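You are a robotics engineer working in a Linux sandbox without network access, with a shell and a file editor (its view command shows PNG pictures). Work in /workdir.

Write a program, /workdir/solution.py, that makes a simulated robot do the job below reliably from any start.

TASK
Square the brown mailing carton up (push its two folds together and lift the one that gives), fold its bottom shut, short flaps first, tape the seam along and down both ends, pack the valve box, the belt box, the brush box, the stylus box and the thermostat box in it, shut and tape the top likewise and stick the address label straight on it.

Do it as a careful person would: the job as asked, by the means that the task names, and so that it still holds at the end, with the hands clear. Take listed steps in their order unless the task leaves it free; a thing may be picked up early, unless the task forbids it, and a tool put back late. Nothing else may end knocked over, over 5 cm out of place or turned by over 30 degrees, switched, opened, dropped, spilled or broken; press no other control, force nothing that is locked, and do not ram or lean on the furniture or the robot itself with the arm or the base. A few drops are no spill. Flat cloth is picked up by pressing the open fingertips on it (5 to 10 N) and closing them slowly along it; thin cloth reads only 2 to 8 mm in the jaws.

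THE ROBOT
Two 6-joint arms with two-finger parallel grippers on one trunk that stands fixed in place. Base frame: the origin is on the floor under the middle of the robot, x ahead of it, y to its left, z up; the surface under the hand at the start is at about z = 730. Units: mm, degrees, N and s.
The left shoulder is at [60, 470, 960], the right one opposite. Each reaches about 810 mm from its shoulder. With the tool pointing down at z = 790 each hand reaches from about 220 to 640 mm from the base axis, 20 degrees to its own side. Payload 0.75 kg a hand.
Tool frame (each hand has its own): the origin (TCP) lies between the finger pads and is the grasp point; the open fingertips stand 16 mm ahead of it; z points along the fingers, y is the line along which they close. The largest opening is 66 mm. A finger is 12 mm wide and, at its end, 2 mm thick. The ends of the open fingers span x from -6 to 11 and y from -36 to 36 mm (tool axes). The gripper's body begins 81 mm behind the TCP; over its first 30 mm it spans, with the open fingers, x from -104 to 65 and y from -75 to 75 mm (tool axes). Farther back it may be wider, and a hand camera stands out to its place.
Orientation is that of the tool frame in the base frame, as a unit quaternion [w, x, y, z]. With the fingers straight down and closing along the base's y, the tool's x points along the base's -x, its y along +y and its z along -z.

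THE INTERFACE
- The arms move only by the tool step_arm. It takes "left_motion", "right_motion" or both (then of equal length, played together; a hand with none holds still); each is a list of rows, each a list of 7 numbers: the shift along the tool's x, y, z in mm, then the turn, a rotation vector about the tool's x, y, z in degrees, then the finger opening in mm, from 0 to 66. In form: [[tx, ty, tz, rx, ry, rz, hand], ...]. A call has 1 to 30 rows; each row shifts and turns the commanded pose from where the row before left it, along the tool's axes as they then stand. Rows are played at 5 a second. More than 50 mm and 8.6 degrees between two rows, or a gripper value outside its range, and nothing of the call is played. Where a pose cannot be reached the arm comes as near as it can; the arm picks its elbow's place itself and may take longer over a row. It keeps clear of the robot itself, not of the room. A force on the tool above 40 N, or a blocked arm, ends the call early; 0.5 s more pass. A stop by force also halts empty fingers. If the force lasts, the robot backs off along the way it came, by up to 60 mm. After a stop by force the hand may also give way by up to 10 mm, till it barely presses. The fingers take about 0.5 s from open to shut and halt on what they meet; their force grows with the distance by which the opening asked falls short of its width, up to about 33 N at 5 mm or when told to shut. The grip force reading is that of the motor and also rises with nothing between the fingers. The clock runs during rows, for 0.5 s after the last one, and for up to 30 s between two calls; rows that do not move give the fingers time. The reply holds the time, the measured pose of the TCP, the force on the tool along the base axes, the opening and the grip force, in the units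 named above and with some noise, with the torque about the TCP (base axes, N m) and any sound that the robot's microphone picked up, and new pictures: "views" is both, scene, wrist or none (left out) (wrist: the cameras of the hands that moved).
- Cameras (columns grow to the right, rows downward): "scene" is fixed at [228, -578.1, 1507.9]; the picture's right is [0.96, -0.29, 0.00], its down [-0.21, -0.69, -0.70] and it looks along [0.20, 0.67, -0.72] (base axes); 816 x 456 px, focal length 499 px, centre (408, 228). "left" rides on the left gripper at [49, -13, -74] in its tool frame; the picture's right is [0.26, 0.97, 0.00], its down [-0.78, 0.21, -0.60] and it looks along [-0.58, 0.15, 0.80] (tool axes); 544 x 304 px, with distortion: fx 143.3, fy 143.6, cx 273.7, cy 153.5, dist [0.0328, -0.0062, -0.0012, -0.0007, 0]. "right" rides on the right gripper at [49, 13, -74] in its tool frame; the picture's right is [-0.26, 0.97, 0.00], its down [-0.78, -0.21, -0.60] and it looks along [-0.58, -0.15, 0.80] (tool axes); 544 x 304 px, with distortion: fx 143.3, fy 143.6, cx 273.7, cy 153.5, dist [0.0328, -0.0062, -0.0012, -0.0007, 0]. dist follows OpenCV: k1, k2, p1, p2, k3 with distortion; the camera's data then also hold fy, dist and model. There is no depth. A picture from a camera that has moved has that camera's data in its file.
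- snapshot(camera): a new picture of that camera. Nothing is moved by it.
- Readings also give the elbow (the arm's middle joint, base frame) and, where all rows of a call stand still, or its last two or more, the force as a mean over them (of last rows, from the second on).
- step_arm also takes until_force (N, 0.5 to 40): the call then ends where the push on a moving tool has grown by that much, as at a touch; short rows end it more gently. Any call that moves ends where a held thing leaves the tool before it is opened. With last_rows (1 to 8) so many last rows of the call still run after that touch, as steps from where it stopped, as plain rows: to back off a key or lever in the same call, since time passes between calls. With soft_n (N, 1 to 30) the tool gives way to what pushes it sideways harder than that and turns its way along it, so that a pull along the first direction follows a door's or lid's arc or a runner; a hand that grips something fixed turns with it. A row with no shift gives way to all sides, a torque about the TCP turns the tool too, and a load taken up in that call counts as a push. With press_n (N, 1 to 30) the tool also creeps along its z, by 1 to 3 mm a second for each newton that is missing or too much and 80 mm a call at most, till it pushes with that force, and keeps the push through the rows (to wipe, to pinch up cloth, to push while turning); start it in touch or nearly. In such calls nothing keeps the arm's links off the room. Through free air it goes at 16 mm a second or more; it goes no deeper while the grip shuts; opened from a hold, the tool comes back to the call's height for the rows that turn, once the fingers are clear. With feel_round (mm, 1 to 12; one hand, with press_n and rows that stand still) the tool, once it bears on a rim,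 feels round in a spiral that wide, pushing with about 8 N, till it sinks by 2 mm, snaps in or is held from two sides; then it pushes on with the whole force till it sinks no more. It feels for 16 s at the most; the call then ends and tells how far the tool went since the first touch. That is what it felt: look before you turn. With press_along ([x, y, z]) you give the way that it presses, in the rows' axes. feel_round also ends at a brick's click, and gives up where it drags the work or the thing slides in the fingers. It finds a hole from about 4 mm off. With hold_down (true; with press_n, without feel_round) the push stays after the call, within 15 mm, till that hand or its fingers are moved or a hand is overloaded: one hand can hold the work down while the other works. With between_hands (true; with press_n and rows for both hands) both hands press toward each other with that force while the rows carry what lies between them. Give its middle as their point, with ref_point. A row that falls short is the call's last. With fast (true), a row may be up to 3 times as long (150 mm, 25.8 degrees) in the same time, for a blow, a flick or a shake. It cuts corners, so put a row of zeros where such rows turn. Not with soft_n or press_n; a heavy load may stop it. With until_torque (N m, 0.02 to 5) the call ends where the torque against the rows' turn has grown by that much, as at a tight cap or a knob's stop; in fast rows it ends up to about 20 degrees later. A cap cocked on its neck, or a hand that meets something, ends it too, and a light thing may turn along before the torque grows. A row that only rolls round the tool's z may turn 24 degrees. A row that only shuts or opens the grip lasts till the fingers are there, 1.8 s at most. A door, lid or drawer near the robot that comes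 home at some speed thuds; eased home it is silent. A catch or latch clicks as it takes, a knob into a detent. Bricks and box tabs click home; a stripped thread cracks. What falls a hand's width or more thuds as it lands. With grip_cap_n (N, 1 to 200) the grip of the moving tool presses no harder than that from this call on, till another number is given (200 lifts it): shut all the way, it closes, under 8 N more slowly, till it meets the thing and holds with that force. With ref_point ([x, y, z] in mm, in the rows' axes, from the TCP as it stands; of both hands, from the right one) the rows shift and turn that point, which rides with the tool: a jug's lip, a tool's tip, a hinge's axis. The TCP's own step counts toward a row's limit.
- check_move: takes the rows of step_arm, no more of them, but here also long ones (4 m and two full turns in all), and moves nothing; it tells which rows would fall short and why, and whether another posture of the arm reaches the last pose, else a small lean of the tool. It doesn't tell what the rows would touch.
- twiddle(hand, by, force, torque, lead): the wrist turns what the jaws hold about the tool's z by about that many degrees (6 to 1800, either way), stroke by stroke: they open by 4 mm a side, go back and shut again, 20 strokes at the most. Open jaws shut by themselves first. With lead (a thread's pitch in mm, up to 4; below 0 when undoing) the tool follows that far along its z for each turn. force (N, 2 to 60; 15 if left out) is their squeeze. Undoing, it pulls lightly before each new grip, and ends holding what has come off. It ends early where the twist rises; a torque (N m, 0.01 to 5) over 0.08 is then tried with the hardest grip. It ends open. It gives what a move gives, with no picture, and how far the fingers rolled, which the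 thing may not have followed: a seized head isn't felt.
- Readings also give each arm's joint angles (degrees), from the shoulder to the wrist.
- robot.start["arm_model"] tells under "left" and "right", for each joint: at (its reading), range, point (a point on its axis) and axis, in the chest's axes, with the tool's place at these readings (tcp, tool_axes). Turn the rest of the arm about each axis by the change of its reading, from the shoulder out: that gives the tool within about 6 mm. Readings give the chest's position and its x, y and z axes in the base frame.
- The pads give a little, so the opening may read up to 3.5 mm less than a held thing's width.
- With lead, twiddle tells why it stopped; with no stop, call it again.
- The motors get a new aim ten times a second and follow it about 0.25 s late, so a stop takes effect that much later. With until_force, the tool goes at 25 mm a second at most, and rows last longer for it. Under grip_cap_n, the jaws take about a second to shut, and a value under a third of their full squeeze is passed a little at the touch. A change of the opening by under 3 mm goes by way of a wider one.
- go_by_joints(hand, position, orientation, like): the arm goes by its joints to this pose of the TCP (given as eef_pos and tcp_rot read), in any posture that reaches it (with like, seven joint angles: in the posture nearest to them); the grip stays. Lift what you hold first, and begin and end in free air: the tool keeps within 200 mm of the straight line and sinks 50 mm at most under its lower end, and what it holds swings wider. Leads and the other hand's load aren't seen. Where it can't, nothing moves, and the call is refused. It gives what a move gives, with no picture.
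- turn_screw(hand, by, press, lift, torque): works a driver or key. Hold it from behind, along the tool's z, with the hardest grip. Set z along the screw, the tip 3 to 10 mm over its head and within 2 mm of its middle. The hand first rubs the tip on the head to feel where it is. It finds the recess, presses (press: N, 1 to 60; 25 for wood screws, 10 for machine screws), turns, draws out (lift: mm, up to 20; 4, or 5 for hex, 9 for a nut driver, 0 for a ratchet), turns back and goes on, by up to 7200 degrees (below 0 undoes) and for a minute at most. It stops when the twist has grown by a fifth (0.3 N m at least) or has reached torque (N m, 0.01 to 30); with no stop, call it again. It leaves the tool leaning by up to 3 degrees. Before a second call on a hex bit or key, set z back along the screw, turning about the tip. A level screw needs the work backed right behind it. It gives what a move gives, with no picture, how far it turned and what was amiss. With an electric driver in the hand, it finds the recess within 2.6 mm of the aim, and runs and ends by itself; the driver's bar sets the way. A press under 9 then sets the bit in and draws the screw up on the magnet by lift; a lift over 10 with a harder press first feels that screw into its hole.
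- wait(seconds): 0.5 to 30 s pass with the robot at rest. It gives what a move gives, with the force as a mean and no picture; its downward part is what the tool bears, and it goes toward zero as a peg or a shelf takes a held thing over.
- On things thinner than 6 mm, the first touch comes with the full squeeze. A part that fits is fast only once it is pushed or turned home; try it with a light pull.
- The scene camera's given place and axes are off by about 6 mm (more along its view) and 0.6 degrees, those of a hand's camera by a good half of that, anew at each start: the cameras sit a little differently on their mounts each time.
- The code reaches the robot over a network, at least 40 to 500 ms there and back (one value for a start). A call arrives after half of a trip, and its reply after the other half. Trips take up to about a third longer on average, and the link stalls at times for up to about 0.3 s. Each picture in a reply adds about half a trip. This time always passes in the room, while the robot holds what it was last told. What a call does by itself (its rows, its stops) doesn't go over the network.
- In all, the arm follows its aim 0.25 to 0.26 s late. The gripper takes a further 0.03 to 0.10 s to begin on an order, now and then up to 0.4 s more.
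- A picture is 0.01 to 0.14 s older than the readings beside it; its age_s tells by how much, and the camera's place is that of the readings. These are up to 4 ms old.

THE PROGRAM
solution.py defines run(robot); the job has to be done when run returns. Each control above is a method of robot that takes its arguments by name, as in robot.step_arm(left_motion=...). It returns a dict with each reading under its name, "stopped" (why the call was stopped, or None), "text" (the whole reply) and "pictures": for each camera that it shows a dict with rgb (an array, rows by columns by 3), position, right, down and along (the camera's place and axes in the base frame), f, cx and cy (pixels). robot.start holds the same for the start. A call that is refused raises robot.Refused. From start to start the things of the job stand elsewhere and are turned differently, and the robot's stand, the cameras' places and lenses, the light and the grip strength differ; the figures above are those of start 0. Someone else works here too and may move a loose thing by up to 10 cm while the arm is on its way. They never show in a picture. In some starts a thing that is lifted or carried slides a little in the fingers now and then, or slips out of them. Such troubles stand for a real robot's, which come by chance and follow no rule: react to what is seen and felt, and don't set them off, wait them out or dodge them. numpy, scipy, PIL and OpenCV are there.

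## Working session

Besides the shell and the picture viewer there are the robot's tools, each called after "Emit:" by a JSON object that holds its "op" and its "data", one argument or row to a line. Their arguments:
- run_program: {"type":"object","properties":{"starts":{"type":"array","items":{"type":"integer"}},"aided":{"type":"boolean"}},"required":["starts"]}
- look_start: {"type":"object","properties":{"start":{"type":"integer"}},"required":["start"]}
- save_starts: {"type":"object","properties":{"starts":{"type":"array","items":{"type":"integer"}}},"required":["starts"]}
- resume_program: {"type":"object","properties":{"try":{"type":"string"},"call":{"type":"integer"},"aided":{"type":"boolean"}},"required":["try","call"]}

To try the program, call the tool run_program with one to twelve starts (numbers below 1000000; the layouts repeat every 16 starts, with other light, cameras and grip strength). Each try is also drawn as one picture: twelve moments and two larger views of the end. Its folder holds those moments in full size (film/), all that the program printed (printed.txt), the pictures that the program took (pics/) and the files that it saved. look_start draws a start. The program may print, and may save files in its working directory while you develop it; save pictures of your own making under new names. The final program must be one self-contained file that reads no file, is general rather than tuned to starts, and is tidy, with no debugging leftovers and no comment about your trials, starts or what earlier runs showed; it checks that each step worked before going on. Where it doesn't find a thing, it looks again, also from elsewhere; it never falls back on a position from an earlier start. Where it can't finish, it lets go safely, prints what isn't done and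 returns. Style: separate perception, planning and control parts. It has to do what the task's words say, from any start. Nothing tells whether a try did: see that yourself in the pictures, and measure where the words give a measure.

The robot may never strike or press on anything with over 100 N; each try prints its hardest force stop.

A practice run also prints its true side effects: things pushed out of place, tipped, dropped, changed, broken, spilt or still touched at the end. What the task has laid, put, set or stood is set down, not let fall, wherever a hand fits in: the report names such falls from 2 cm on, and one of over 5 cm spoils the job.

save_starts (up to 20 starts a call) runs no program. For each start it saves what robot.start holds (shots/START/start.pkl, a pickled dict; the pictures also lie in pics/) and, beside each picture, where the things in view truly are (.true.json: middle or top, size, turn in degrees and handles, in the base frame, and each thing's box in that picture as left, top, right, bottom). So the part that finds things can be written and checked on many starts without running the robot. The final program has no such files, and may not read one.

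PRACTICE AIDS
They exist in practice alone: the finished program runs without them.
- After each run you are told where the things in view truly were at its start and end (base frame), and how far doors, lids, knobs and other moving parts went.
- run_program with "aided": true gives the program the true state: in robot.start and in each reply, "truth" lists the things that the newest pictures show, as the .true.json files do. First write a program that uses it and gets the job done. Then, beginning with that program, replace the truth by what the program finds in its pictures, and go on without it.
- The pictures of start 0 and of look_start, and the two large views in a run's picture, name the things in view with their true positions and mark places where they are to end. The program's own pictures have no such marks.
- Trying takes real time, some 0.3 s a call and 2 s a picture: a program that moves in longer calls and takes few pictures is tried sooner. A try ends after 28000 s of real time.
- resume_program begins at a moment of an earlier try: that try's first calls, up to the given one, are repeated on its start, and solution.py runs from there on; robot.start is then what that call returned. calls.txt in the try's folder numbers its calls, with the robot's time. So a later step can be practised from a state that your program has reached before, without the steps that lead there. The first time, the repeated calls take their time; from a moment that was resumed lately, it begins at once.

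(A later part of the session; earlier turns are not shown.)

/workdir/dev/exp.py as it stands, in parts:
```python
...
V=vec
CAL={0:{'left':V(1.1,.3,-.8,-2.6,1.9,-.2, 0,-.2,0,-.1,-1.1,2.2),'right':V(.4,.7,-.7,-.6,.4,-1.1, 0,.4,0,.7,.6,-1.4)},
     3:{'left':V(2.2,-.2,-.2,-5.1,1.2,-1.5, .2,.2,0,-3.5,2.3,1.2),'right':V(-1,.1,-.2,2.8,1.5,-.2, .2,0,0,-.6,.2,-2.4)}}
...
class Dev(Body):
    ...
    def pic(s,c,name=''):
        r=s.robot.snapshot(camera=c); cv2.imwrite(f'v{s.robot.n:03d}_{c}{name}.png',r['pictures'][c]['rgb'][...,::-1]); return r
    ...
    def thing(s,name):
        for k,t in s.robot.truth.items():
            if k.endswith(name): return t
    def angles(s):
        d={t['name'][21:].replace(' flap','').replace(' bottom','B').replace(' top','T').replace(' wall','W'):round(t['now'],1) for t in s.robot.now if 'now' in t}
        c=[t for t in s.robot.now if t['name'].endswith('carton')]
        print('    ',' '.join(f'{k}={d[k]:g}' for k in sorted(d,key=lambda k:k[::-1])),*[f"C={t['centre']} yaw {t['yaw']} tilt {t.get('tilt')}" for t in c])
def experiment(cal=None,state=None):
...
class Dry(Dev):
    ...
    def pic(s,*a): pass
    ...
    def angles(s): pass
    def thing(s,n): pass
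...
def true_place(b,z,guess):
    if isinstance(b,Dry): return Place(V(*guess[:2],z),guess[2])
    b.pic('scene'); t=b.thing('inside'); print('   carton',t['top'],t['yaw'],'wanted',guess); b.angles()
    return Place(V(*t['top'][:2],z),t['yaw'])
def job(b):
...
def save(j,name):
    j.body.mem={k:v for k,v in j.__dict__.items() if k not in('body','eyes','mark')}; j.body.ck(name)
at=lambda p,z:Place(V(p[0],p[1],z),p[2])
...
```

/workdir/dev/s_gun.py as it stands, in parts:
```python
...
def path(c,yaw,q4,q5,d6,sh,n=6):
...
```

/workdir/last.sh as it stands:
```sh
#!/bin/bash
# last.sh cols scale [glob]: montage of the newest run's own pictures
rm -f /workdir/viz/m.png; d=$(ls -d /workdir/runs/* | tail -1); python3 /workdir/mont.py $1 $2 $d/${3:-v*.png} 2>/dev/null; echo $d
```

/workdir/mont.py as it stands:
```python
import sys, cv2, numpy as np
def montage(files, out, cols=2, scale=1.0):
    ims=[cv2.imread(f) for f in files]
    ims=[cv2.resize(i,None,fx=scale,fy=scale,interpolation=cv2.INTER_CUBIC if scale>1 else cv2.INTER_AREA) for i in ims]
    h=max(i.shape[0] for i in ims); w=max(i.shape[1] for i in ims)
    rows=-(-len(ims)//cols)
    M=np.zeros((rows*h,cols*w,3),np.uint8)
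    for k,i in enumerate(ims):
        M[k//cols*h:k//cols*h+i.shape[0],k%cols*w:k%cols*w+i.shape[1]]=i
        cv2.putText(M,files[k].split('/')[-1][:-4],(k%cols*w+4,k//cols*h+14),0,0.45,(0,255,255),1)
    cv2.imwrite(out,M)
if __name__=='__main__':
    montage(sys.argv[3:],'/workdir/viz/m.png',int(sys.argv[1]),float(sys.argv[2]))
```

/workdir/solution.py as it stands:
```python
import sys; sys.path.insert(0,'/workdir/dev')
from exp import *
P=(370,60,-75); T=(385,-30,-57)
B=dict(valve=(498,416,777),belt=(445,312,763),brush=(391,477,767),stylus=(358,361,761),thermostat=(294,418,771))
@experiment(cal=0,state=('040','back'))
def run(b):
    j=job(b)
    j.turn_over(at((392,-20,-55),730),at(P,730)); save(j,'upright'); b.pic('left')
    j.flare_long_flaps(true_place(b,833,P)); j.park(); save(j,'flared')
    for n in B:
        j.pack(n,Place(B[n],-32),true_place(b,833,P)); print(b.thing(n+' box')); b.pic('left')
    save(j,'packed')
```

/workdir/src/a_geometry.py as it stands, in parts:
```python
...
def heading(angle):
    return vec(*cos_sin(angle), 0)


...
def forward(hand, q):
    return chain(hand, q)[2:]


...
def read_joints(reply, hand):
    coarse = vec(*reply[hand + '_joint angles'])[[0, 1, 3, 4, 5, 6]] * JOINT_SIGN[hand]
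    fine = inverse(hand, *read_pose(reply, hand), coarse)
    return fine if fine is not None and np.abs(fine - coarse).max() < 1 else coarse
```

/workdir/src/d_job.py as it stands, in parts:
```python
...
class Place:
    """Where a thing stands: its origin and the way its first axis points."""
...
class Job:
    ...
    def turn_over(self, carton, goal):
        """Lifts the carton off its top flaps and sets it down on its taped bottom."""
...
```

Emit:
{"op": "resume_program", "data": {
  "try": "040_start0",
  "call": 128,
  "aided": true
}}

```text
start 0: the program ran to its end; ended at 329 s after 18 calls; force stops 1, the hardest at 42 N; side effects: order back top is still touched; order front top is still touched; order right top is still touched; picture: runs/041_start0/film.png
truly, at the start (base frame, mm): brown mailing carton middle [394.0, 5.0, 732.0], turned -94.0 degrees; valve box middle [498.0, 416.0, 758.0], turned -32.0 degrees; brown mailing carton inside top [350.0, 8.0, 813.0], turned -94.0 degrees; belt box middle [445.0, 312.0, 751.0], turned -32.0 degrees; brush box middle [391.0, 477.0, 753.0], turned -32.0 degrees; stylus box middle [358.0, 361.0, 750.0], turned -32.0 degrees; thermostat box middle [294.0, 418.0, 755.0], turned -32.0 degrees; address label middle [545.0, -254.0, 805.0], turned -104.0 degrees; brown mailing carton left bottom flap middle [309.0, 41.0, 738.0], turned to 0.0 degrees (shut 90.0, open 0.0); brown mailing carton front bottom flap middle [303.0, 11.0, 732.0], turned to 0.0 degrees (shut 90.0, open 0.0); brown mailing carton left wall middle [396.0, 35.0, 738.0], turned to 2.0 degrees (shut 90.0, open 0.0); brown mailing carton back bottom flap middle [292.0, -149.0, 741.0], turned to 0.0 degrees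 (shut 90.0, open 0.0); brown mailing carton back wall middle [383.0, -155.0, 741.0], turned to 178.0 degrees (shut 90.0, open 0.0); brown mailing carton right bottom flap middle [294.0, -179.0, 735.0], turned to -0.0 degrees (shut 90.0, open 0.0); brown mailing carton left top flap middle [483.0, 29.0, 738.0], turned to 0.0 degrees (shut 90.0, open 0.0); order board middle [397.0, 401.0, 734.0], turned -122.0 degrees
truly, at the end (base frame, mm): brown mailing carton middle [442.0, 60.0, 782.0], turned -75.0 degrees; valve box middle [498.0, 416.0, 758.0], turned -32.0 degrees; brown mailing carton inside top [363.0, 40.0, 738.0], turned -75.0 degrees; belt box middle [445.0, 312.0, 751.0], turned -32.0 degrees; brush box middle [391.0, 477.0, 753.0], turned -32.0 degrees; stylus box middle [358.0, 361.0, 750.0], turned -32.0 degrees; thermostat box middle [294.0, 418.0, 755.0], turned -32.0 degrees; address label middle [545.0, -254.0, 805.0], turned -104.0 degrees; brown mailing carton front top flap middle [480.0, 70.0, 845.0], turned to -72.8 degrees (shut 90.0, open 0.0); brown mailing carton back top flap middle [262.0, 7.0, 866.0], turned to -35.4 degrees (shut 90.0, open 0.0); brown mailing carton right top flap middle [394.0, -81.0, 869.0], turned to -13.0 degrees (shut 90.0, open 0.0); brown mailing carton back wall middle [285.0, 13.0, 782.0], turned to 92.4 degrees (shut 90.0, open 0.0); brown mailing carton right wall middle [392.0, -72.0, 782.0], turned to 87.6 degrees (shut 90.0, open 0.0); brown mailing carton front bottom flap middle [402.0, 50.0, 732.0], turned to 90.2 degrees (shut 90.0, open 0.0); brown mailing carton left top flap middle [335.0, 145.0, 870.0], turned to -0.0 degrees (shut 90.0, open 0.0); brown mailing carton left wall middle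 [335.0, 145.0, 782.0], turned to 87.6 degrees (shut 90.0, open 0.0)
truly, parts that move: brown mailing carton left bottom flap turns from 90 (shut) to 0 (open) degrees: 0 at the start, 0 to 95.2 on the way, 91.7 at the end; brown mailing carton front bottom flap turns from 90 (shut) to 0 (open) degrees: 0 at the start, -49.6 to 90.6 on the way, 90.2 at the end; brown mailing carton left wall turns from 90 (shut) to 0 (open) degrees: 2 at the start, 2 to 89.9 on the way, 87.6 at the end; brown mailing carton back bottom flap turns from 90 (shut) to 0 (open) degrees: 0 at the start, -52.2 to 90.6 on the way, 90.2 at the end; brown mailing carton back wall turns from 90 (shut) to 0 (open) degrees: 178 at the start, 90.1 to 178 on the way, 92.4 at the end; brown mailing carton right bottom flap turns from 90 (shut) to 0 (open) degrees: -0 at the start, -0 to 94.6 on the way, 89.9 at the end; brown mailing carton left top flap turns from 90 (shut) to 0 (open) degrees: 0 at the start, 0 to 0 on the way, -0 at the end; brown mailing carton front top flap turns from 90 (shut) to 0 (open) degrees: 1 at the start, -73 to 1.9 on the way, -72.8 at the end
checkpoint upright call 140
   carton [389.0, -15.0, 909.0] -53.0 wanted (370, 60, -75)
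     leftT=-0 frontT=-0.5 C=[458.0, 78.0, 782.0] yaw -78.0 tilt 90
TROUBLE stopped in row 14 (right hand): the force on the tool passed its limit at 42 N (the readings are from after the stop); the commanded pose is now the measured one
  File "solution.py", line 9, in run
    j.flare_long_flaps(true_place(b,833,P)); j.park(); save(j,'flared')
    ~~~~~~~~~~~~~~~~~~^^^^^^^^^^^^^^^^^^^^^
```

```bash
cd /workdir && python3 - <<'P'
s=open('dev/exp.py').read()
s=s.replace("""t=b.thing('inside'); print('   carton',t['top'],t['yaw'],'wanted',guess); b.angles()
    return Place(V(*t['top'][:2],z),t['yaw'])""","""t=b.thing('carton'); c=V(*t['centre']); c+=heading(t['yaw']+90)*(81.5 if c[2]>830 else -81.5); print('   carton',c[:2],t['yaw'],end=''); b.angles()
    return Place(V(*c[:2],z),t['yaw'])""")
s=s.replace(""",*[f"C={t['centre']} yaw {t['yaw']} tilt {t.get('tilt')}" for t in c])""",")")
open('dev/exp.py','w').write(s)
s=open('solution.py').read().replace("('040','back')","('041','upright')").replace("    j.turn_over(at((392,-20,-55),730),at(P,730)); save(j,'upright'); b.pic('left')\n","").replace("print(b.thing(n+' box'))","t=b.thing(n+' box'); t and print(t['centre'],t['yaw'],t['tilt'])")
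open('solution.py','w').write(s)
P
python3 solution.py | wc -l
```

```text
11
```

Emit:
{"op": "resume_program", "data": {
  "try": "041_start0",
  "call": 140,
  "aided": true
}}

```text
start 0: the program ran to its end; ended at 475 s after 98 calls; force stops 0; side effects: none; picture: runs/042_start0/film.png
truly, at the start (base frame, mm): brown mailing carton middle [394.0, 5.0, 732.0], turned -94.0 degrees; valve box middle [498.0, 416.0, 758.0], turned -32.0 degrees; brown mailing carton inside top [350.0, 8.0, 813.0], turned -94.0 degrees; belt box middle [445.0, 312.0, 751.0], turned -32.0 degrees; brush box middle [391.0, 477.0, 753.0], turned -32.0 degrees; stylus box middle [358.0, 361.0, 750.0], turned -32.0 degrees; thermostat box middle [294.0, 418.0, 755.0], turned -32.0 degrees; address label middle [545.0, -254.0, 805.0], turned -104.0 degrees; brown mailing carton left bottom flap middle [309.0, 41.0, 738.0], turned to 0.0 degrees (shut 90.0, open 0.0); brown mailing carton front bottom flap middle [303.0, 11.0, 732.0], turned to 0.0 degrees (shut 90.0, open 0.0); brown mailing carton left wall middle [396.0, 35.0, 738.0], turned to 2.0 degrees (shut 90.0, open 0.0); brown mailing carton back bottom flap middle [292.0, -149.0, 741.0], turned to 0.0 degrees (shut 90.0, open 0.0); brown mailing carton back wall middle [383.0, -155.0, 741.0], turned to 178.0 degrees (shut 90.0, open 0.0); brown mailing carton right bottom flap middle [294.0, -179.0, 735.0], turned to -0.0 degrees (shut 90.0, open 0.0); brown mailing carton left top flap middle [483.0, 29.0, 738.0], turned to 0.0 degrees (shut 90.0, open 0.0); order board middle [397.0, 401.0, 734.0], turned -122.0 degrees
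truly, at the end (base frame, mm): brown mailing carton middle [413.0, 81.0, 782.0], turned -74.0 degrees; valve box middle [377.0, 129.0, 756.0], turned -74.0 degrees; brown mailing carton inside top [334.0, 58.0, 738.0], turned -74.0 degrees; belt box middle [395.0, 10.0, 749.0], turned 104.0 degrees; brush box middle [334.0, 135.0, 751.0], turned -74.0 degrees; stylus box middle [358.0, 361.0, 750.0], turned -32.0 degrees; thermostat box middle [306.0, 45.0, 750.0], turned 17.0 degrees; address label middle [545.0, -254.0, 805.0], turned -104.0 degrees; brown mailing carton back top flap middle [228.0, 21.0, 860.0], turned to -48.4 degrees (shut 90.0, open 0.0); brown mailing carton left top flap middle [304.0, 162.0, 870.0], turned to 0.4 degrees (shut 90.0, open 0.0); brown mailing carton right top flap middle [366.0, -53.0, 870.0], turned to -0.9 degrees (shut 90.0, open 0.0); brown mailing carton front top flap middle [451.0, 92.0, 845.0], turned to -73.5 degrees (shut 90.0, open 0.0); brown mailing carton back wall middle [257.0, 30.0, 783.0], turned to 92.4 degrees (shut 90.0, open 0.0); brown mailing carton left wall middle [304.0, 163.0, 783.0], turned to 87.6 degrees (shut 90.0, open 0.0); brown mailing carton right wall middle [366.0, -52.0, 783.0], turned to 87.6 degrees (shut 90.0, open 0.0); brown mailing carton back bottom flap middle [296.0, 41.0, 732.0], turned to 89.9 degrees (shut 90.0, open 0.0)
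truly, parts that move: brown mailing carton left bottom flap turns from 90 (shut) to 0 (open) degrees: 0 at the start, 0 to 94.9 on the way, 89.8 at the end; brown mailing carton front bottom flap turns from 90 (shut) to 0 (open) degrees: 0 at the start, 0 to 90.3 on the way, 90 at the end; brown mailing carton left wall turns from 90 (shut) to 0 (open) degrees: 2 at the start, 2 to 87.6 on the way, 87.6 at the end; brown mailing carton back bottom flap turns from 90 (shut) to 0 (open) degrees: 0 at the start, 0 to 90.3 on the way, 89.9 at the end; brown mailing carton back wall turns from 90 (shut) to 0 (open) degrees: 178 at the start, 92.4 to 178 on the way, 92.4 at the end; brown mailing carton right bottom flap turns from 90 (shut) to 0 (open) degrees: -0 at the start, -0 to 90 on the way, 89.8 at the end; brown mailing carton left top flap turns from 90 (shut) to 0 (open) degrees: 0 at the start, -2.5 to 1.6 on the way, 0.4 at the end; brown mailing carton right wall turns from 90 (shut) to 0 (open) degrees: 87.6 at the start, 87.6 to 87.6 on the way, 87.6 at the end
 rightT=-0 frontT=-91.1 backW=92.4 leftW=87.6
146  l p [507.9  92.6 838. ] dp [ -4.8 -11.2   6.1] dR [-0. -0. -1.] F [-6.  0.  6.] w 0.3 r p [246.8  42.1 834.8] dp [ 7.2 -3.6  2.9] dR [ 0. -1.  0.] F [ 2. -0.  7.] w 0.0
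checkpoint flared call 149
   carton [378.   59.4] -79.0     leftT=-0
valve 36.4
-- valve
     backB=90.1 leftB=91.5 frontB=90.2 backT=-51.3 leftT=-0.2 rightT=-0 frontT=-51.4 backW=92.4 leftW=87.6 rightW=87.6
163  l p [403.8  96.9 792. ] dp [-1.   1.7  1.2] dR [-0.  0.  0.] F [ 1. -1.  2.] w 36.4 r p [ 355.2 -549.7 1187.5] dp [-3.7  0.4  0.9] dR [-0.  0.  0.] F [ 2. -0.  2.] w 0.0
[402.0, 120.0, 756.0] -78.0 0
   carton [378.   59.4] -79.0     leftB=89.9 backT=-51.3 leftT=-0.2 rightT=-0 frontT=-51.4 backW=92.4 leftW=87.6 rightW=87.6
belt 52.7
-- belt
     backB=90 leftB=89.9 rightB=89.9 frontB=90.2 backT=-50.2 rightT=-1.4 frontT=-74.8 backW=92.4 leftW=87.6 rightW=87.6
181  l p [422.9  44.8 769.5] dp [  7.8  14.8 -10.4] dR [2. 1. 2.] F [ 1. -0.  1.] w 52.5 r p [ 354.7 -549.7 1187.5] dp [-4.2  0.4  0.9] dR [-0.  0.  0.] F [ 2. -0.  1.] w 0.0
[424.0, 32.0, 785.0] 99.0 27
   carton [382.5  80.9] -66.0     rightB=89.8 frontB=90.1 backT=-50.1 leftT=0.7 rightT=-1.4 frontT=-74.7 backW=92.4 rightW=87.6
brush 40.4
-- brush
     backB=90 leftB=89.8 rightB=89.8 frontB=90.1 backT=-50.1 leftT=0.7 backW=92.4 leftW=87.6
198  l p [334.7 110.6 779.4] dp [ 1.6  3.6 -1.5] dR [ 0.  0. -0.] F [ 1. -1.  2.] w 40.4 r p [ 354.4 -549.7 1187.9] dp [-4.5  0.4  1.3] dR [-0.  0.  0.] F [-0. -1.  1.] w 0.0
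[327.0, 127.0, 751.0] -65.0 0
   carton [382.5  80.9] -66.0     backB=90 leftB=89.8 backT=-50.1 leftT=0.7 rightT=-1.4 frontT=-74.7 backW=92.4 leftW=87.6 rightW=87.6
stylus 62.0
-- stylus
     backB=89.9 leftB=89.8 rightB=89.8 frontB=90.1 rightT=-0.9 frontT=-73.9 backW=92.4 leftW=87.6 rightW=87.6
215  l p [370.5  18.2 778.2] dp [-1.5 -1.1 -1.7] dR [0. 0. 0.] F [-4.  2.  4.] w 0.0 r p [ 354.3 -549.7 1188.1] dp [-4.6  0.4  1.5] dR [-0.  0.  0.] F [ 0.  0. -0.] w 0.0
[358.0, 361.0, 750.0] -32.0 0
   carton [334.7  58.5] -74.0     rightB=89.8 frontB=90 backT=-48.4 leftT=0.4 rightT=-0.9 frontT=-73.5 backW=92.4 rightW=87.6
thermostat 44.8
-- thermostat
     backB=89.9 leftB=89.8 rightB=89.8 frontB=90 backT=-48.4 leftT=0.4 backW=92.4 leftW=87.6 rightW=87.6
234  l p [306.   46.9 788.1] dp [2.7 2.5 3.3] dR [0. 0. 1.] F [ 1. -0.  3.] w 44.8 r p [ 354.2 -549.7 1188.2] dp [-4.7  0.4  1.6] dR [-0.  0.  0.] F [ 1. -0. -0.] w 0.0
[306.0, 45.0, 750.0] 17.0 0
checkpoint packed call 238
```

```bash
cd /workdir && python3 - <<'P'
import pickle,sys
sys.path.insert(0,'dev')
from exp import *
L=pickle.load(open('runs/042_start0/log.pkl','rb'))
for r in L:
    if (167<r['n']<186 or 202<r['n']<215) and 'left_eef_pos' in r:
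        q=read_joints(r,'left')+CAL[0]['left'][:6]; p,R=forward('left',q)
        c=[t for t in r['truth'] if t['name'].endswith('carton')]
        print(r['n'],r['clock'],len(r['kw'].get('left_motion',[])),p.round(),q.round(),r['left_grip_width'],V(*r['left_force']).round(),[(t['centre'][:2],t['yaw']) for t in c],[l[:150] for l in r['text'].split('\n') if not l.startswith(('left','right','clock','chest','pict'))])
P
./last.sh 3 0.62 'v*left.png'
```

```text
169 367.0 7 [460. 301. 871.] [-23.  28.  88.   1.  73.   8.] 66.0 [ 8. -4. -1.] [([468.0, 159.0], -68.0)] []
170 368.3 3 [465. 310. 816.] [-22.  33.  91.   1.  64.   8.] 65.4 [ 2.  3. 12.] [([468.0, 163.0], -67.0)] []
171 369.2 1 [464. 300. 808.] [-23.  34.  91.   1.  63.   8.] 65.4 [-5.  7. 10.] [([465.0, 152.0], -69.0)] []
172 370.1 1 [463. 300. 809.] [-23.  34.  91.   1.  63.   8.] 65.8 [0. 4. 4.] [([465.0, 152.0], -69.0)] []
173 371.6 4 [453. 297. 760.] [-24.  39.  92.   1.  58.   8.] 65.8 [-3.  2.  5.] [([449.0, 112.0], -69.0)] []
174 373.1 3 [453. 297. 759.] [-24.  39.  92.   1.  58.   8.] 52.7 [-3.  2.  5.] [([449.0, 112.0], -69.0)] []
175 375.1 7 [459. 292. 964.] [-25.  23.  77.   1.  89.   9.] 52.7 [ 0.  0. -4.] [([448.0, 112.0], -69.0)] []
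176 379.4 18 [402.  23. 954.] [ -54.   37.   56.    3.   77. -153.] 52.7 [-7.  8. -1.] [([448.0, 112.0], -69.0)] []
177 380.6 2 [403.  22. 920.] [ -54.   37.   62.    3.   69. -154.] 52.7 [1. 0. 8.] [([448.0, 112.0], -69.0)] []
178 381.4 1 [403.  24. 915.] [ -54.   37.   63.    3.   69. -154.] 52.7 [-3. -1.  7.] [([448.0, 112.0], -69.0)] []
179 382.3 1 [422.  43. 908.] [ -51.   38.   62.    4.   70. -154.] 52.5 [-4.  4.  1.] [([448.0, 112.0], -69.0)] []
180 384.2 6 [420.  46. 785.] [ -51.   47.   71.    5.   53. -156.] 52.5 [ 1. -0.  1.] [([450.0, 112.0], -68.0)] []
182 386.0 4 [422.  45. 766.] [ -51.   49.   72.    5.   50. -156.] 52.7 [-4.  5. 15.] [([452.0, 111.0], -68.0)] []
183 387.3 3 [420.  46. 756.] [ -51.   50.   72.    5.   50. -156.] 64.9 [ 1. -0.  4.] [([458.0, 113.0], -66.0)] []
184 389.6 8 [421.  41. 940.] [ -51.   38.   56.    4.   77. -153.] 64.9 [ 1. -1. -3.] [([457.0, 114.0], -66.0)] []
204 417.6 7 [373. 354. 872.] [-22.  15. 109.   3.  71.   9.] 58.1 [ 6. -2. -2.] [([404.0, 184.0], -88.0)] []
205 418.9 3 [372. 360. 808.] [-21.  23. 112.   4.  60.   8.] 58.7 [1. 1. 5.] [([402.0, 224.0], -90.0)] []
206 419.8 1 [372. 352. 806.] [-22.  23. 112.   3.  60.   8.] 58.4 [-4.  4.  3.] [([400.0, 216.0], -91.0)] []
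207 420.7 1 [371. 351. 808.] [-22.  23. 112.   3.  60.   8.] 58.3 [ 6. -1. -2.] [([400.0, 214.0], -91.0)] []
208 422.3 4 [374. 350. 778.] [-22.  27. 113.   2.  54.   8.] 62.2 [-6.  2. 30.] [([395.0, 224.0], -98.0)] ['the left forearm leant on something, up to 11 N']
209 428.4 3 [374. 350. 778.] [-22.  27. 113.   2.  54.   8.] 62.0 [-6.  1. 30.] [([395.0, 224.0], -98.0)] ['the left forearm leant on something, up to 12 N']
210 430.5 7 [370. 349. 972.] [-23.   7. 100.   2.  88.  10.] 0.0 [ 1. -1. -3.] [([377.0, 80.0], -95.0)] ['the left forearm leant on something, up to 13 N']
211 435.4 21 [367.  20. 964.] [ -51.   30.   67.  -13.   71. -163.] 0.0 [-5.  7. -1.] [([377.0, 80.0], -95.0)] []
212 436.5 2 [366.  21. 919.] [ -51.   31.   73.  -13.   63. -162.] 0.0 [ 0. -0.  3.] [([377.0, 80.0], -95.0)] []
213 437.4 1 [372.  24. 914.] [ -51.   32.   73.  -13.   63. -161.] 0.0 [-6.  6. -1.] [([377.0, 80.0], -95.0)] []
214 439.4 6 [371.  23. 794.] [ -51.   42.   80.  -16.   47. -157.] 0.0 [-4.  2.  4.] [([392.0, 79.0], -95.0)] []
/workdir/runs/042_start0
```

View /workdir/viz/m.png

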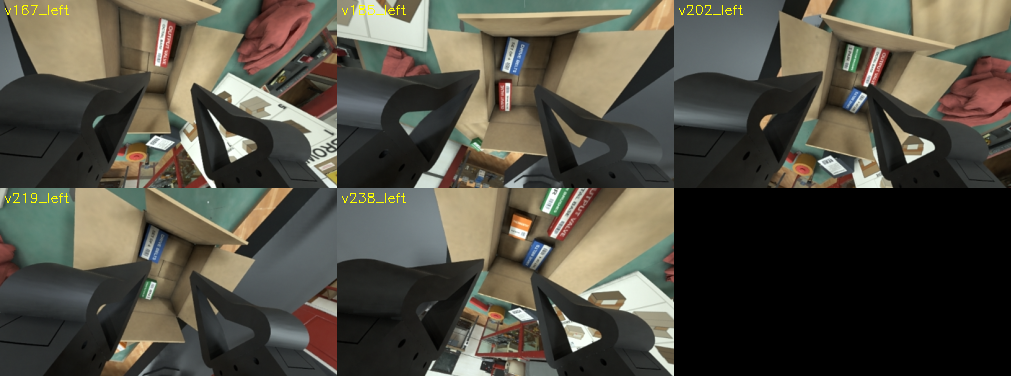

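```bash
cd /workdir; ls; wc -l src/*.py dev/*.py; cat src/a_geometry.py; cat src/b_control.py
```

```text
crop.py
dev
last.sh
mont.py
pics
rep.sh
runs
shots
solution.py
src
start0
viz
  133 src/a_geometry.py
  191 src/b_control.py
  306 src/d_job.py
   17 dev/dry.py
   65 dev/edgefit.py
  112 dev/exp.py
   11 dev/gunlog.py
    9 dev/lg.py
  252 dev/lib.py
   28 dev/s_gun.py
   33 dev/s_tape.py
   23 dev/t_box.py
   37 dev/t_cal.py
   43 dev/t_cal2.py
   21 dev/t_geo.py
    9 dev/t_gunik.py
   23 dev/t_id.py
   10 dev/t_r.py
   17 dev/t_stiff.py
   16 dev/t_table.py
   29 dev/x_tape1.py
 1385 total
import numpy as np
import cv2
from scipy.optimize import least_squares
from scipy.spatial.transform import Rotation


# ======================================================================================
# Geometry and kinematics (mm, degrees, N; base frame unless told otherwise)
# ======================================================================================

def vec(*a):
    return np.array(a, float)


X, Y, Z = np.eye(3)


def unit(v):
    return np.asarray(v, float) / np.linalg.norm(v)


def cos_sin(angle):
    return np.cos(np.radians(angle)), np.sin(np.radians(angle))


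def heading(angle):
    return vec(*cos_sin(angle), 0)


def bearing(v):
    return np.degrees(np.arctan2(v[1], v[0]))


def wrap(angle, period=360.0):
    return (angle + period / 2) % period - period / 2


def rx(angle):
    c, s = cos_sin(angle)
    return np.array([[1, 0, 0], [0, c, -s], [0, s, c]])


def ry(angle):
    c, s = cos_sin(angle)
    return np.array([[c, 0, s], [0, 1, 0], [-s, 0, c]])


def rz(angle):
    c, s = cos_sin(angle)
    return np.array([[c, -s, 0], [s, c, 0], [0, 0, 1]])


def rot(rotvec):
    return cv2.Rodrigues(np.radians(np.asarray(rotvec, float)))[0]


def rotvec(R):
    return Rotation.from_matrix(R).as_rotvec(degrees=True)


def cross(a, b):
    return vec(a[1] * b[2] - a[2] * b[1], a[2] * b[0] - a[0] * b[2], a[0] * b[1] - a[1] * b[0])


def pointing(yaw, pitch, roll=0.0):
    """Tool axes with the fingers toward `yaw`, `pitch` below level; at roll 0 they close sideways."""
    return rz(yaw) @ ry(90 + pitch) @ rz(roll)


SIDE = {'left': 1, 'right': -1}
JOINT_LOW = vec(-175, -104, 2, -175, -105, -175)
JOINT_HIGH = vec(175, 70, 178, 175, 126, 175)
JOINT_SIGN = {'left': vec(-1, 1, 1, -1, 1, -1), 'right': np.ones(6)}
UPPER_ARM, FOREARM, WRIST_TO_TCP = vec(60, 0, 300), 300.0, 200.0


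def shoulder(hand):
    return vec(60, 470 * SIDE[hand], 960)


def chain(hand, q):
    """Points and directions of the six joint axes, and the tool pose."""
    R1 = rz(q[0])
    R2 = R1 @ ry(q[1])
    R3 = R2 @ ry(q[2])
    R4 = R3 @ rz(q[3])
    R6 = R4 @ ry(q[4]) @ rz(q[5])
    base = shoulder(hand)
    elbow = base + R2 @ UPPER_ARM
    wrist = elbow + FOREARM * R3[:, 2]
    points = np.array([base, base, elbow, wrist, wrist, wrist])
    axes = np.array([Z, R1[:, 1], R1[:, 1], R3[:, 2], R4[:, 1], R6[:, 2]])
    return points, axes, wrist + WRIST_TO_TCP * R6[:, 2], R6


def forward(hand, q):
    return chain(hand, q)[2:]


def postures(hand, p, R):
    """All joint vectors (elbow up) that put the tool at this pose."""
    w = p - WRIST_TO_TCP * R[:, 2] - shoulder(hand)
    upper, d = np.linalg.norm(UPPER_ARM), np.linalg.norm(w)
    if not 60 < d < upper + FOREARM - 1:
        return []
    crook = np.degrees(np.arctan2(UPPER_ARM[0], UPPER_ARM[2]))
    q1 = bearing(w)
    q2 = np.degrees(np.arctan2(np.hypot(w[0], w[1]), w[2])
                    - np.arccos((upper ** 2 + d ** 2 - FOREARM ** 2) / (2 * upper * d))) - crook
    q3 = 180 + crook - np.degrees(np.arccos((upper ** 2 + FOREARM ** 2 - d ** 2) / (2 * upper * FOREARM)))
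    M = (rz(q1) @ ry(q2 + q3)).T @ R
    found = []
    for s in (1, -1):
        q = vec(q1, q2, q3, bearing(s * M[:2, 2]), s * np.degrees(np.arccos(np.clip(M[2, 2], -1, 1))),
                bearing((-s * M[2, 0], s * M[2, 1])))
        if (q >= JOINT_LOW).all() and (q <= JOINT_HIGH).all():
            found.append(q)
    return found


def inverse(hand, p, R, near=vec(0, 0, 90, 0, 60, 0)):
    return min(postures(hand, p, R), key=lambda q: np.abs(q - near)[3:].sum(), default=None)


def read_pose(reply, hand):
    w, x, y, z = reply[hand + '_tcp_rot']
    return vec(*reply[hand + '_eef_pos']), Rotation.from_quat([x, y, z, w]).as_matrix()


def read_joints(reply, hand):
    coarse = vec(*reply[hand + '_joint angles'])[[0, 1, 3, 4, 5, 6]] * JOINT_SIGN[hand]
    fine = inverse(hand, *read_pose(reply, hand), coarse)
    return fine if fine is not None and np.abs(fine - coarse).max() < 1 else coarse
# ======================================================================================
# Control: true poses and wanted forces are turned into rows for the soft, sagging arms
# ======================================================================================

STIFFNESS = np.radians(vec(43, 265, 227, 10, 37, 10.4))     # N m per degree of each joint
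FRICTION = vec(0.22, 0.57, 0.45, 0.17, 0.11, 0.33)          # degrees by which a joint stops short
UNCARRIED = (0.7, 0.8, 0.1)                                 # kg that sag at elbow, wrist and hand
FINGERTIP = vec(0, 0, 16)
NO_FORCE = np.zeros(3)


class Trouble(Exception):
    """A step did not come off."""


class Way:
    """A way point: the tool's point `at` goes to `p` and pushes there with the force `push`."""

    def __init__(self, p, R, grip=None, push=NO_FORCE, at=np.zeros(3)):
        self.R, self.grip, self.push, self.at = R, grip, np.asarray(push, float), at
        self.p = np.asarray(p, float)

    def point(self, at):
        return self.p + self.R @ (at - self.at)

    def toward(self, goal, share):
        start = self.point(goal.at)
        return Way(start + share * (goal.p - start), self.R @ rot(share * rotvec(self.R.T @ goal.R)),
                   goal.grip, self.push + share * (goal.push - self.push), goal.at)

    def moved(self, shift=NO_FORCE, grip=None, push=NO_FORCE):
        return Way(self.p + shift, self.R, grip, push, self.at)

    @property
    def tcp(self):
        return self.p - self.R @ self.at


class Arm:
    """One arm's calibration, what it was last told, and the model of its sag and friction."""

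    def __init__(self, hand):
        self.hand = hand
        self.offset = np.zeros(6)       # true joint angles less the read ones
        self.mount = np.zeros(6)        # turn and shift of the hand camera on its mount
        self.bias = np.zeros(6)         # what the sag model was seen to miss
        self.drag = np.zeros(6)         # the way in which each joint last slid
        self.load = (0.0, np.zeros(3))  # mass and centre of what the hand carries
        self.grip = 66.0
        self.q = self.aim = self.command = None

    def lead(self, q, way, drag):
        """By how much the motors must be told to go beyond q to get there and push as wanted."""
        points, axes, tcp, R = chain(self.hand, q)
        loads = [(points[2], 9.81 * UNCARRIED[0] * Z, 2), (points[3], 9.81 * UNCARRIED[1] * Z, 3),
                 (tcp - 100 * R[:, 2], 9.81 * UNCARRIED[2] * Z, 6),
                 (tcp + R @ self.load[1], 9.81 * self.load[0] * Z, 6), (tcp + R @ way.at, way.push, 6)]
        torque = np.zeros(6)
        for place, force, joints in loads:
            torque[:joints] += (np.cross(place - points, force) * axes).sum(1)[:joints] / 1000
        return torque / STIFFNESS + drag * FRICTION + self.bias

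    def rows(self, steps):
        """Rows for a list of (joint angles, way point), each with the state that it leaves."""
        q, drag, command, grip, out = self.q, self.drag, self.command, self.grip, []
        for q_next, way in steps:
            drag = np.clip(drag + (q_next - q) / 0.25, -1, 1)
            q, grip = q_next, grip if way.grip is None else float(way.grip)
            p, R = forward(self.hand, q - self.offset + self.lead(q, way, drag))
            shift, turn = command[1].T @ (p - command[0]), rotvec(command[1].T @ R)
            shift *= min(1, 49.5 / max(np.linalg.norm(shift), 1e-9))
            turn *= min(1, 8.5 / max(np.linalg.norm(turn), 1e-9))
            command = (command[0] + command[1] @ shift, command[1] @ rot(turn))
            out.append(([float(v) for v in (*shift, *turn, grip)], (q, way, drag, command, grip)))
        return out

    def solve(self, ways):
        q, steps = self.q, []
        for way in ways:
            q_next = inverse(self.hand, way.tcp, way.R, q)
            if q_next is None or np.abs(q_next - q).max() > 45:
                raise Trouble(f'the {self.hand} hand cannot reach {way.p.round()}')
            q = q_next
            steps.append((q, way))
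        return steps


class Body:
    """Both arms and the link to the robot."""

    def __init__(self, robot):
        self.robot, self.reply = robot, robot.start
        self.arms = {hand: Arm(hand) for hand in SIDE}

    def joints(self, hand):
        return read_joints(self.reply, hand) + self.arms[hand].offset

    def where(self, hand, at=np.zeros(3)):
        """The measured true pose, as a way point of the tool's point `at`."""
        p, R = forward(hand, self.joints(hand))
        return Way(p + R @ at, R, at=at)

    def aim(self, hand):
        return self.arms[hand].aim

    def width(self, hand):
        return self.reply[hand + '_grip_width']

    def force(self, hand):
        return vec(*self.reply.get(hand + '_mean force', self.reply[hand + '_force']))

    def anchor(self, hand, q=None):
        """Gives the arm an absolute command, so that the rows after it start from a known one."""
        arm = self.arms[hand]
        now = self.joints(hand)
        q = now if q is None else q
        arm.q, arm.aim = q, Way(*forward(hand, q))
        arm.drag, arm.bias = np.clip((q - now) / 0.25, -1, 1), np.zeros(6)
        told = q - arm.offset + arm.lead(q, arm.aim, arm.drag)
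        arm.command = p, R = forward(hand, told)
        x, y, z, w = Rotation.from_matrix(R).as_quat()
        like = np.insert(told * JOINT_SIGN[hand], 2, 0.0)
        self.reply = self.robot.go_by_joints(hand=hand, position=p.tolist(), orientation=[w, x, y, z],
                                             like=like.tolist())

    def play(self, steps, still=0, **options):
        """Plays (joint angles, way point) steps of one or both arms together."""
        count = max(len(s) for s in steps.values()) + still
        rows = {hand: self.arms[hand].rows(s + s[-1:] * (count - len(s))) for hand, s in steps.items()}
        for first in range(0, count, 30):
            part = {hand: r[first:first + 30] for hand, r in rows.items()}
            self.reply = self.robot.step_arm(**{hand + '_motion': [row for row, _ in r] for hand, r in part.items()},
                                             **options)
            for hand, r in part.items():
                arm = self.arms[hand]
                arm.q, arm.aim, arm.drag, arm.command, arm.grip = r[-1][1]
            if self.reply['stopped']:
                for hand in part:
                    arm = self.arms[hand]
                    arm.q, arm.aim, arm.command = self.joints(hand), self.where(hand), read_pose(self.reply, hand)
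                raise Trouble(self.reply['stopped'])

    def move(self, speed=30.0, turn=6.0, still=0, **paths):
        """Straight moves through way points, given by hand; the two hands keep in step."""
        paths = {hand: [w] if isinstance(w, Way) else w for hand, w in paths.items()}
        last = {hand: self.arms[hand].aim for hand in paths}
        fine = {hand: [] for hand in paths}
        for goals in zip(*paths.values()):
            pairs = [(last[hand], goal) for hand, goal in zip(paths, goals)]
            count = max(int(np.ceil(max(np.linalg.norm(b.p - a.point(b.at)) / speed,
                                        np.linalg.norm(b.tcp - a.tcp) / 40,
                                        np.linalg.norm(rotvec(a.R.T @ b.R)) / turn,
                                        np.linalg.norm(b.push - a.push) / 4, 1e-3))) for a, b in pairs)
            for hand, (a, b) in zip(paths, pairs):
                fine[hand] += [a.toward(b, (i + 1) / count) for i in range(count)]
                last[hand] = b
        self.play({hand: self.arms[hand].solve(ways) for hand, ways in fine.items()}, still)

    def swing(self, grip=None, **goals):
        """Moves in free air, straight in the joints, to joint angles given by hand."""
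        count = 1
        while True:
            steps = {}
            for hand, goal in goals.items():
                start = self.arms[hand].q
                path = [start + (goal - start) * i / count for i in range(count + 1)]
                steps[hand] = [(q, Way(*forward(hand, q), grip)) for q in path]
            excess = max(max(np.linalg.norm(b.p - a.p) / 42, np.linalg.norm(rotvec(a.R.T @ b.R)) / 7.5,
                             np.abs(qb - qa).max() / 12)
                         for s in steps.values() for (qa, a), (qb, b) in zip(s, s[1:]))
            if excess <= 1:
                return self.play({hand: s[1:] for hand, s in steps.items()})
            count = max(count + 1, int(count * excess))

    def wait(self, seconds):
        self.reply = self.robot.wait(seconds=seconds)

    def settle(self, *hands, within=1.5, tries=2):
        """In free air: takes out what the arms are seen to lie off their aims."""
        for _ in range(tries):
            off = [hand for hand in hands
                   if np.linalg.norm(self.where(hand, self.aim(hand).at).p - self.aim(hand).p) > within]
            if not off:
                return
            for hand in off:
                arm = self.arms[hand]
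                miss = arm.q - self.joints(hand)
                miss[np.abs(miss) < 0.07] = 0
                arm.bias = np.clip(arm.bias + miss, -4, 4)
                arm.drag = np.where(miss * arm.drag < 0, 0.8 * np.sign(miss), arm.drag)
            self.play({hand: [(self.arms[hand].q, self.aim(hand))] for hand in off})
```

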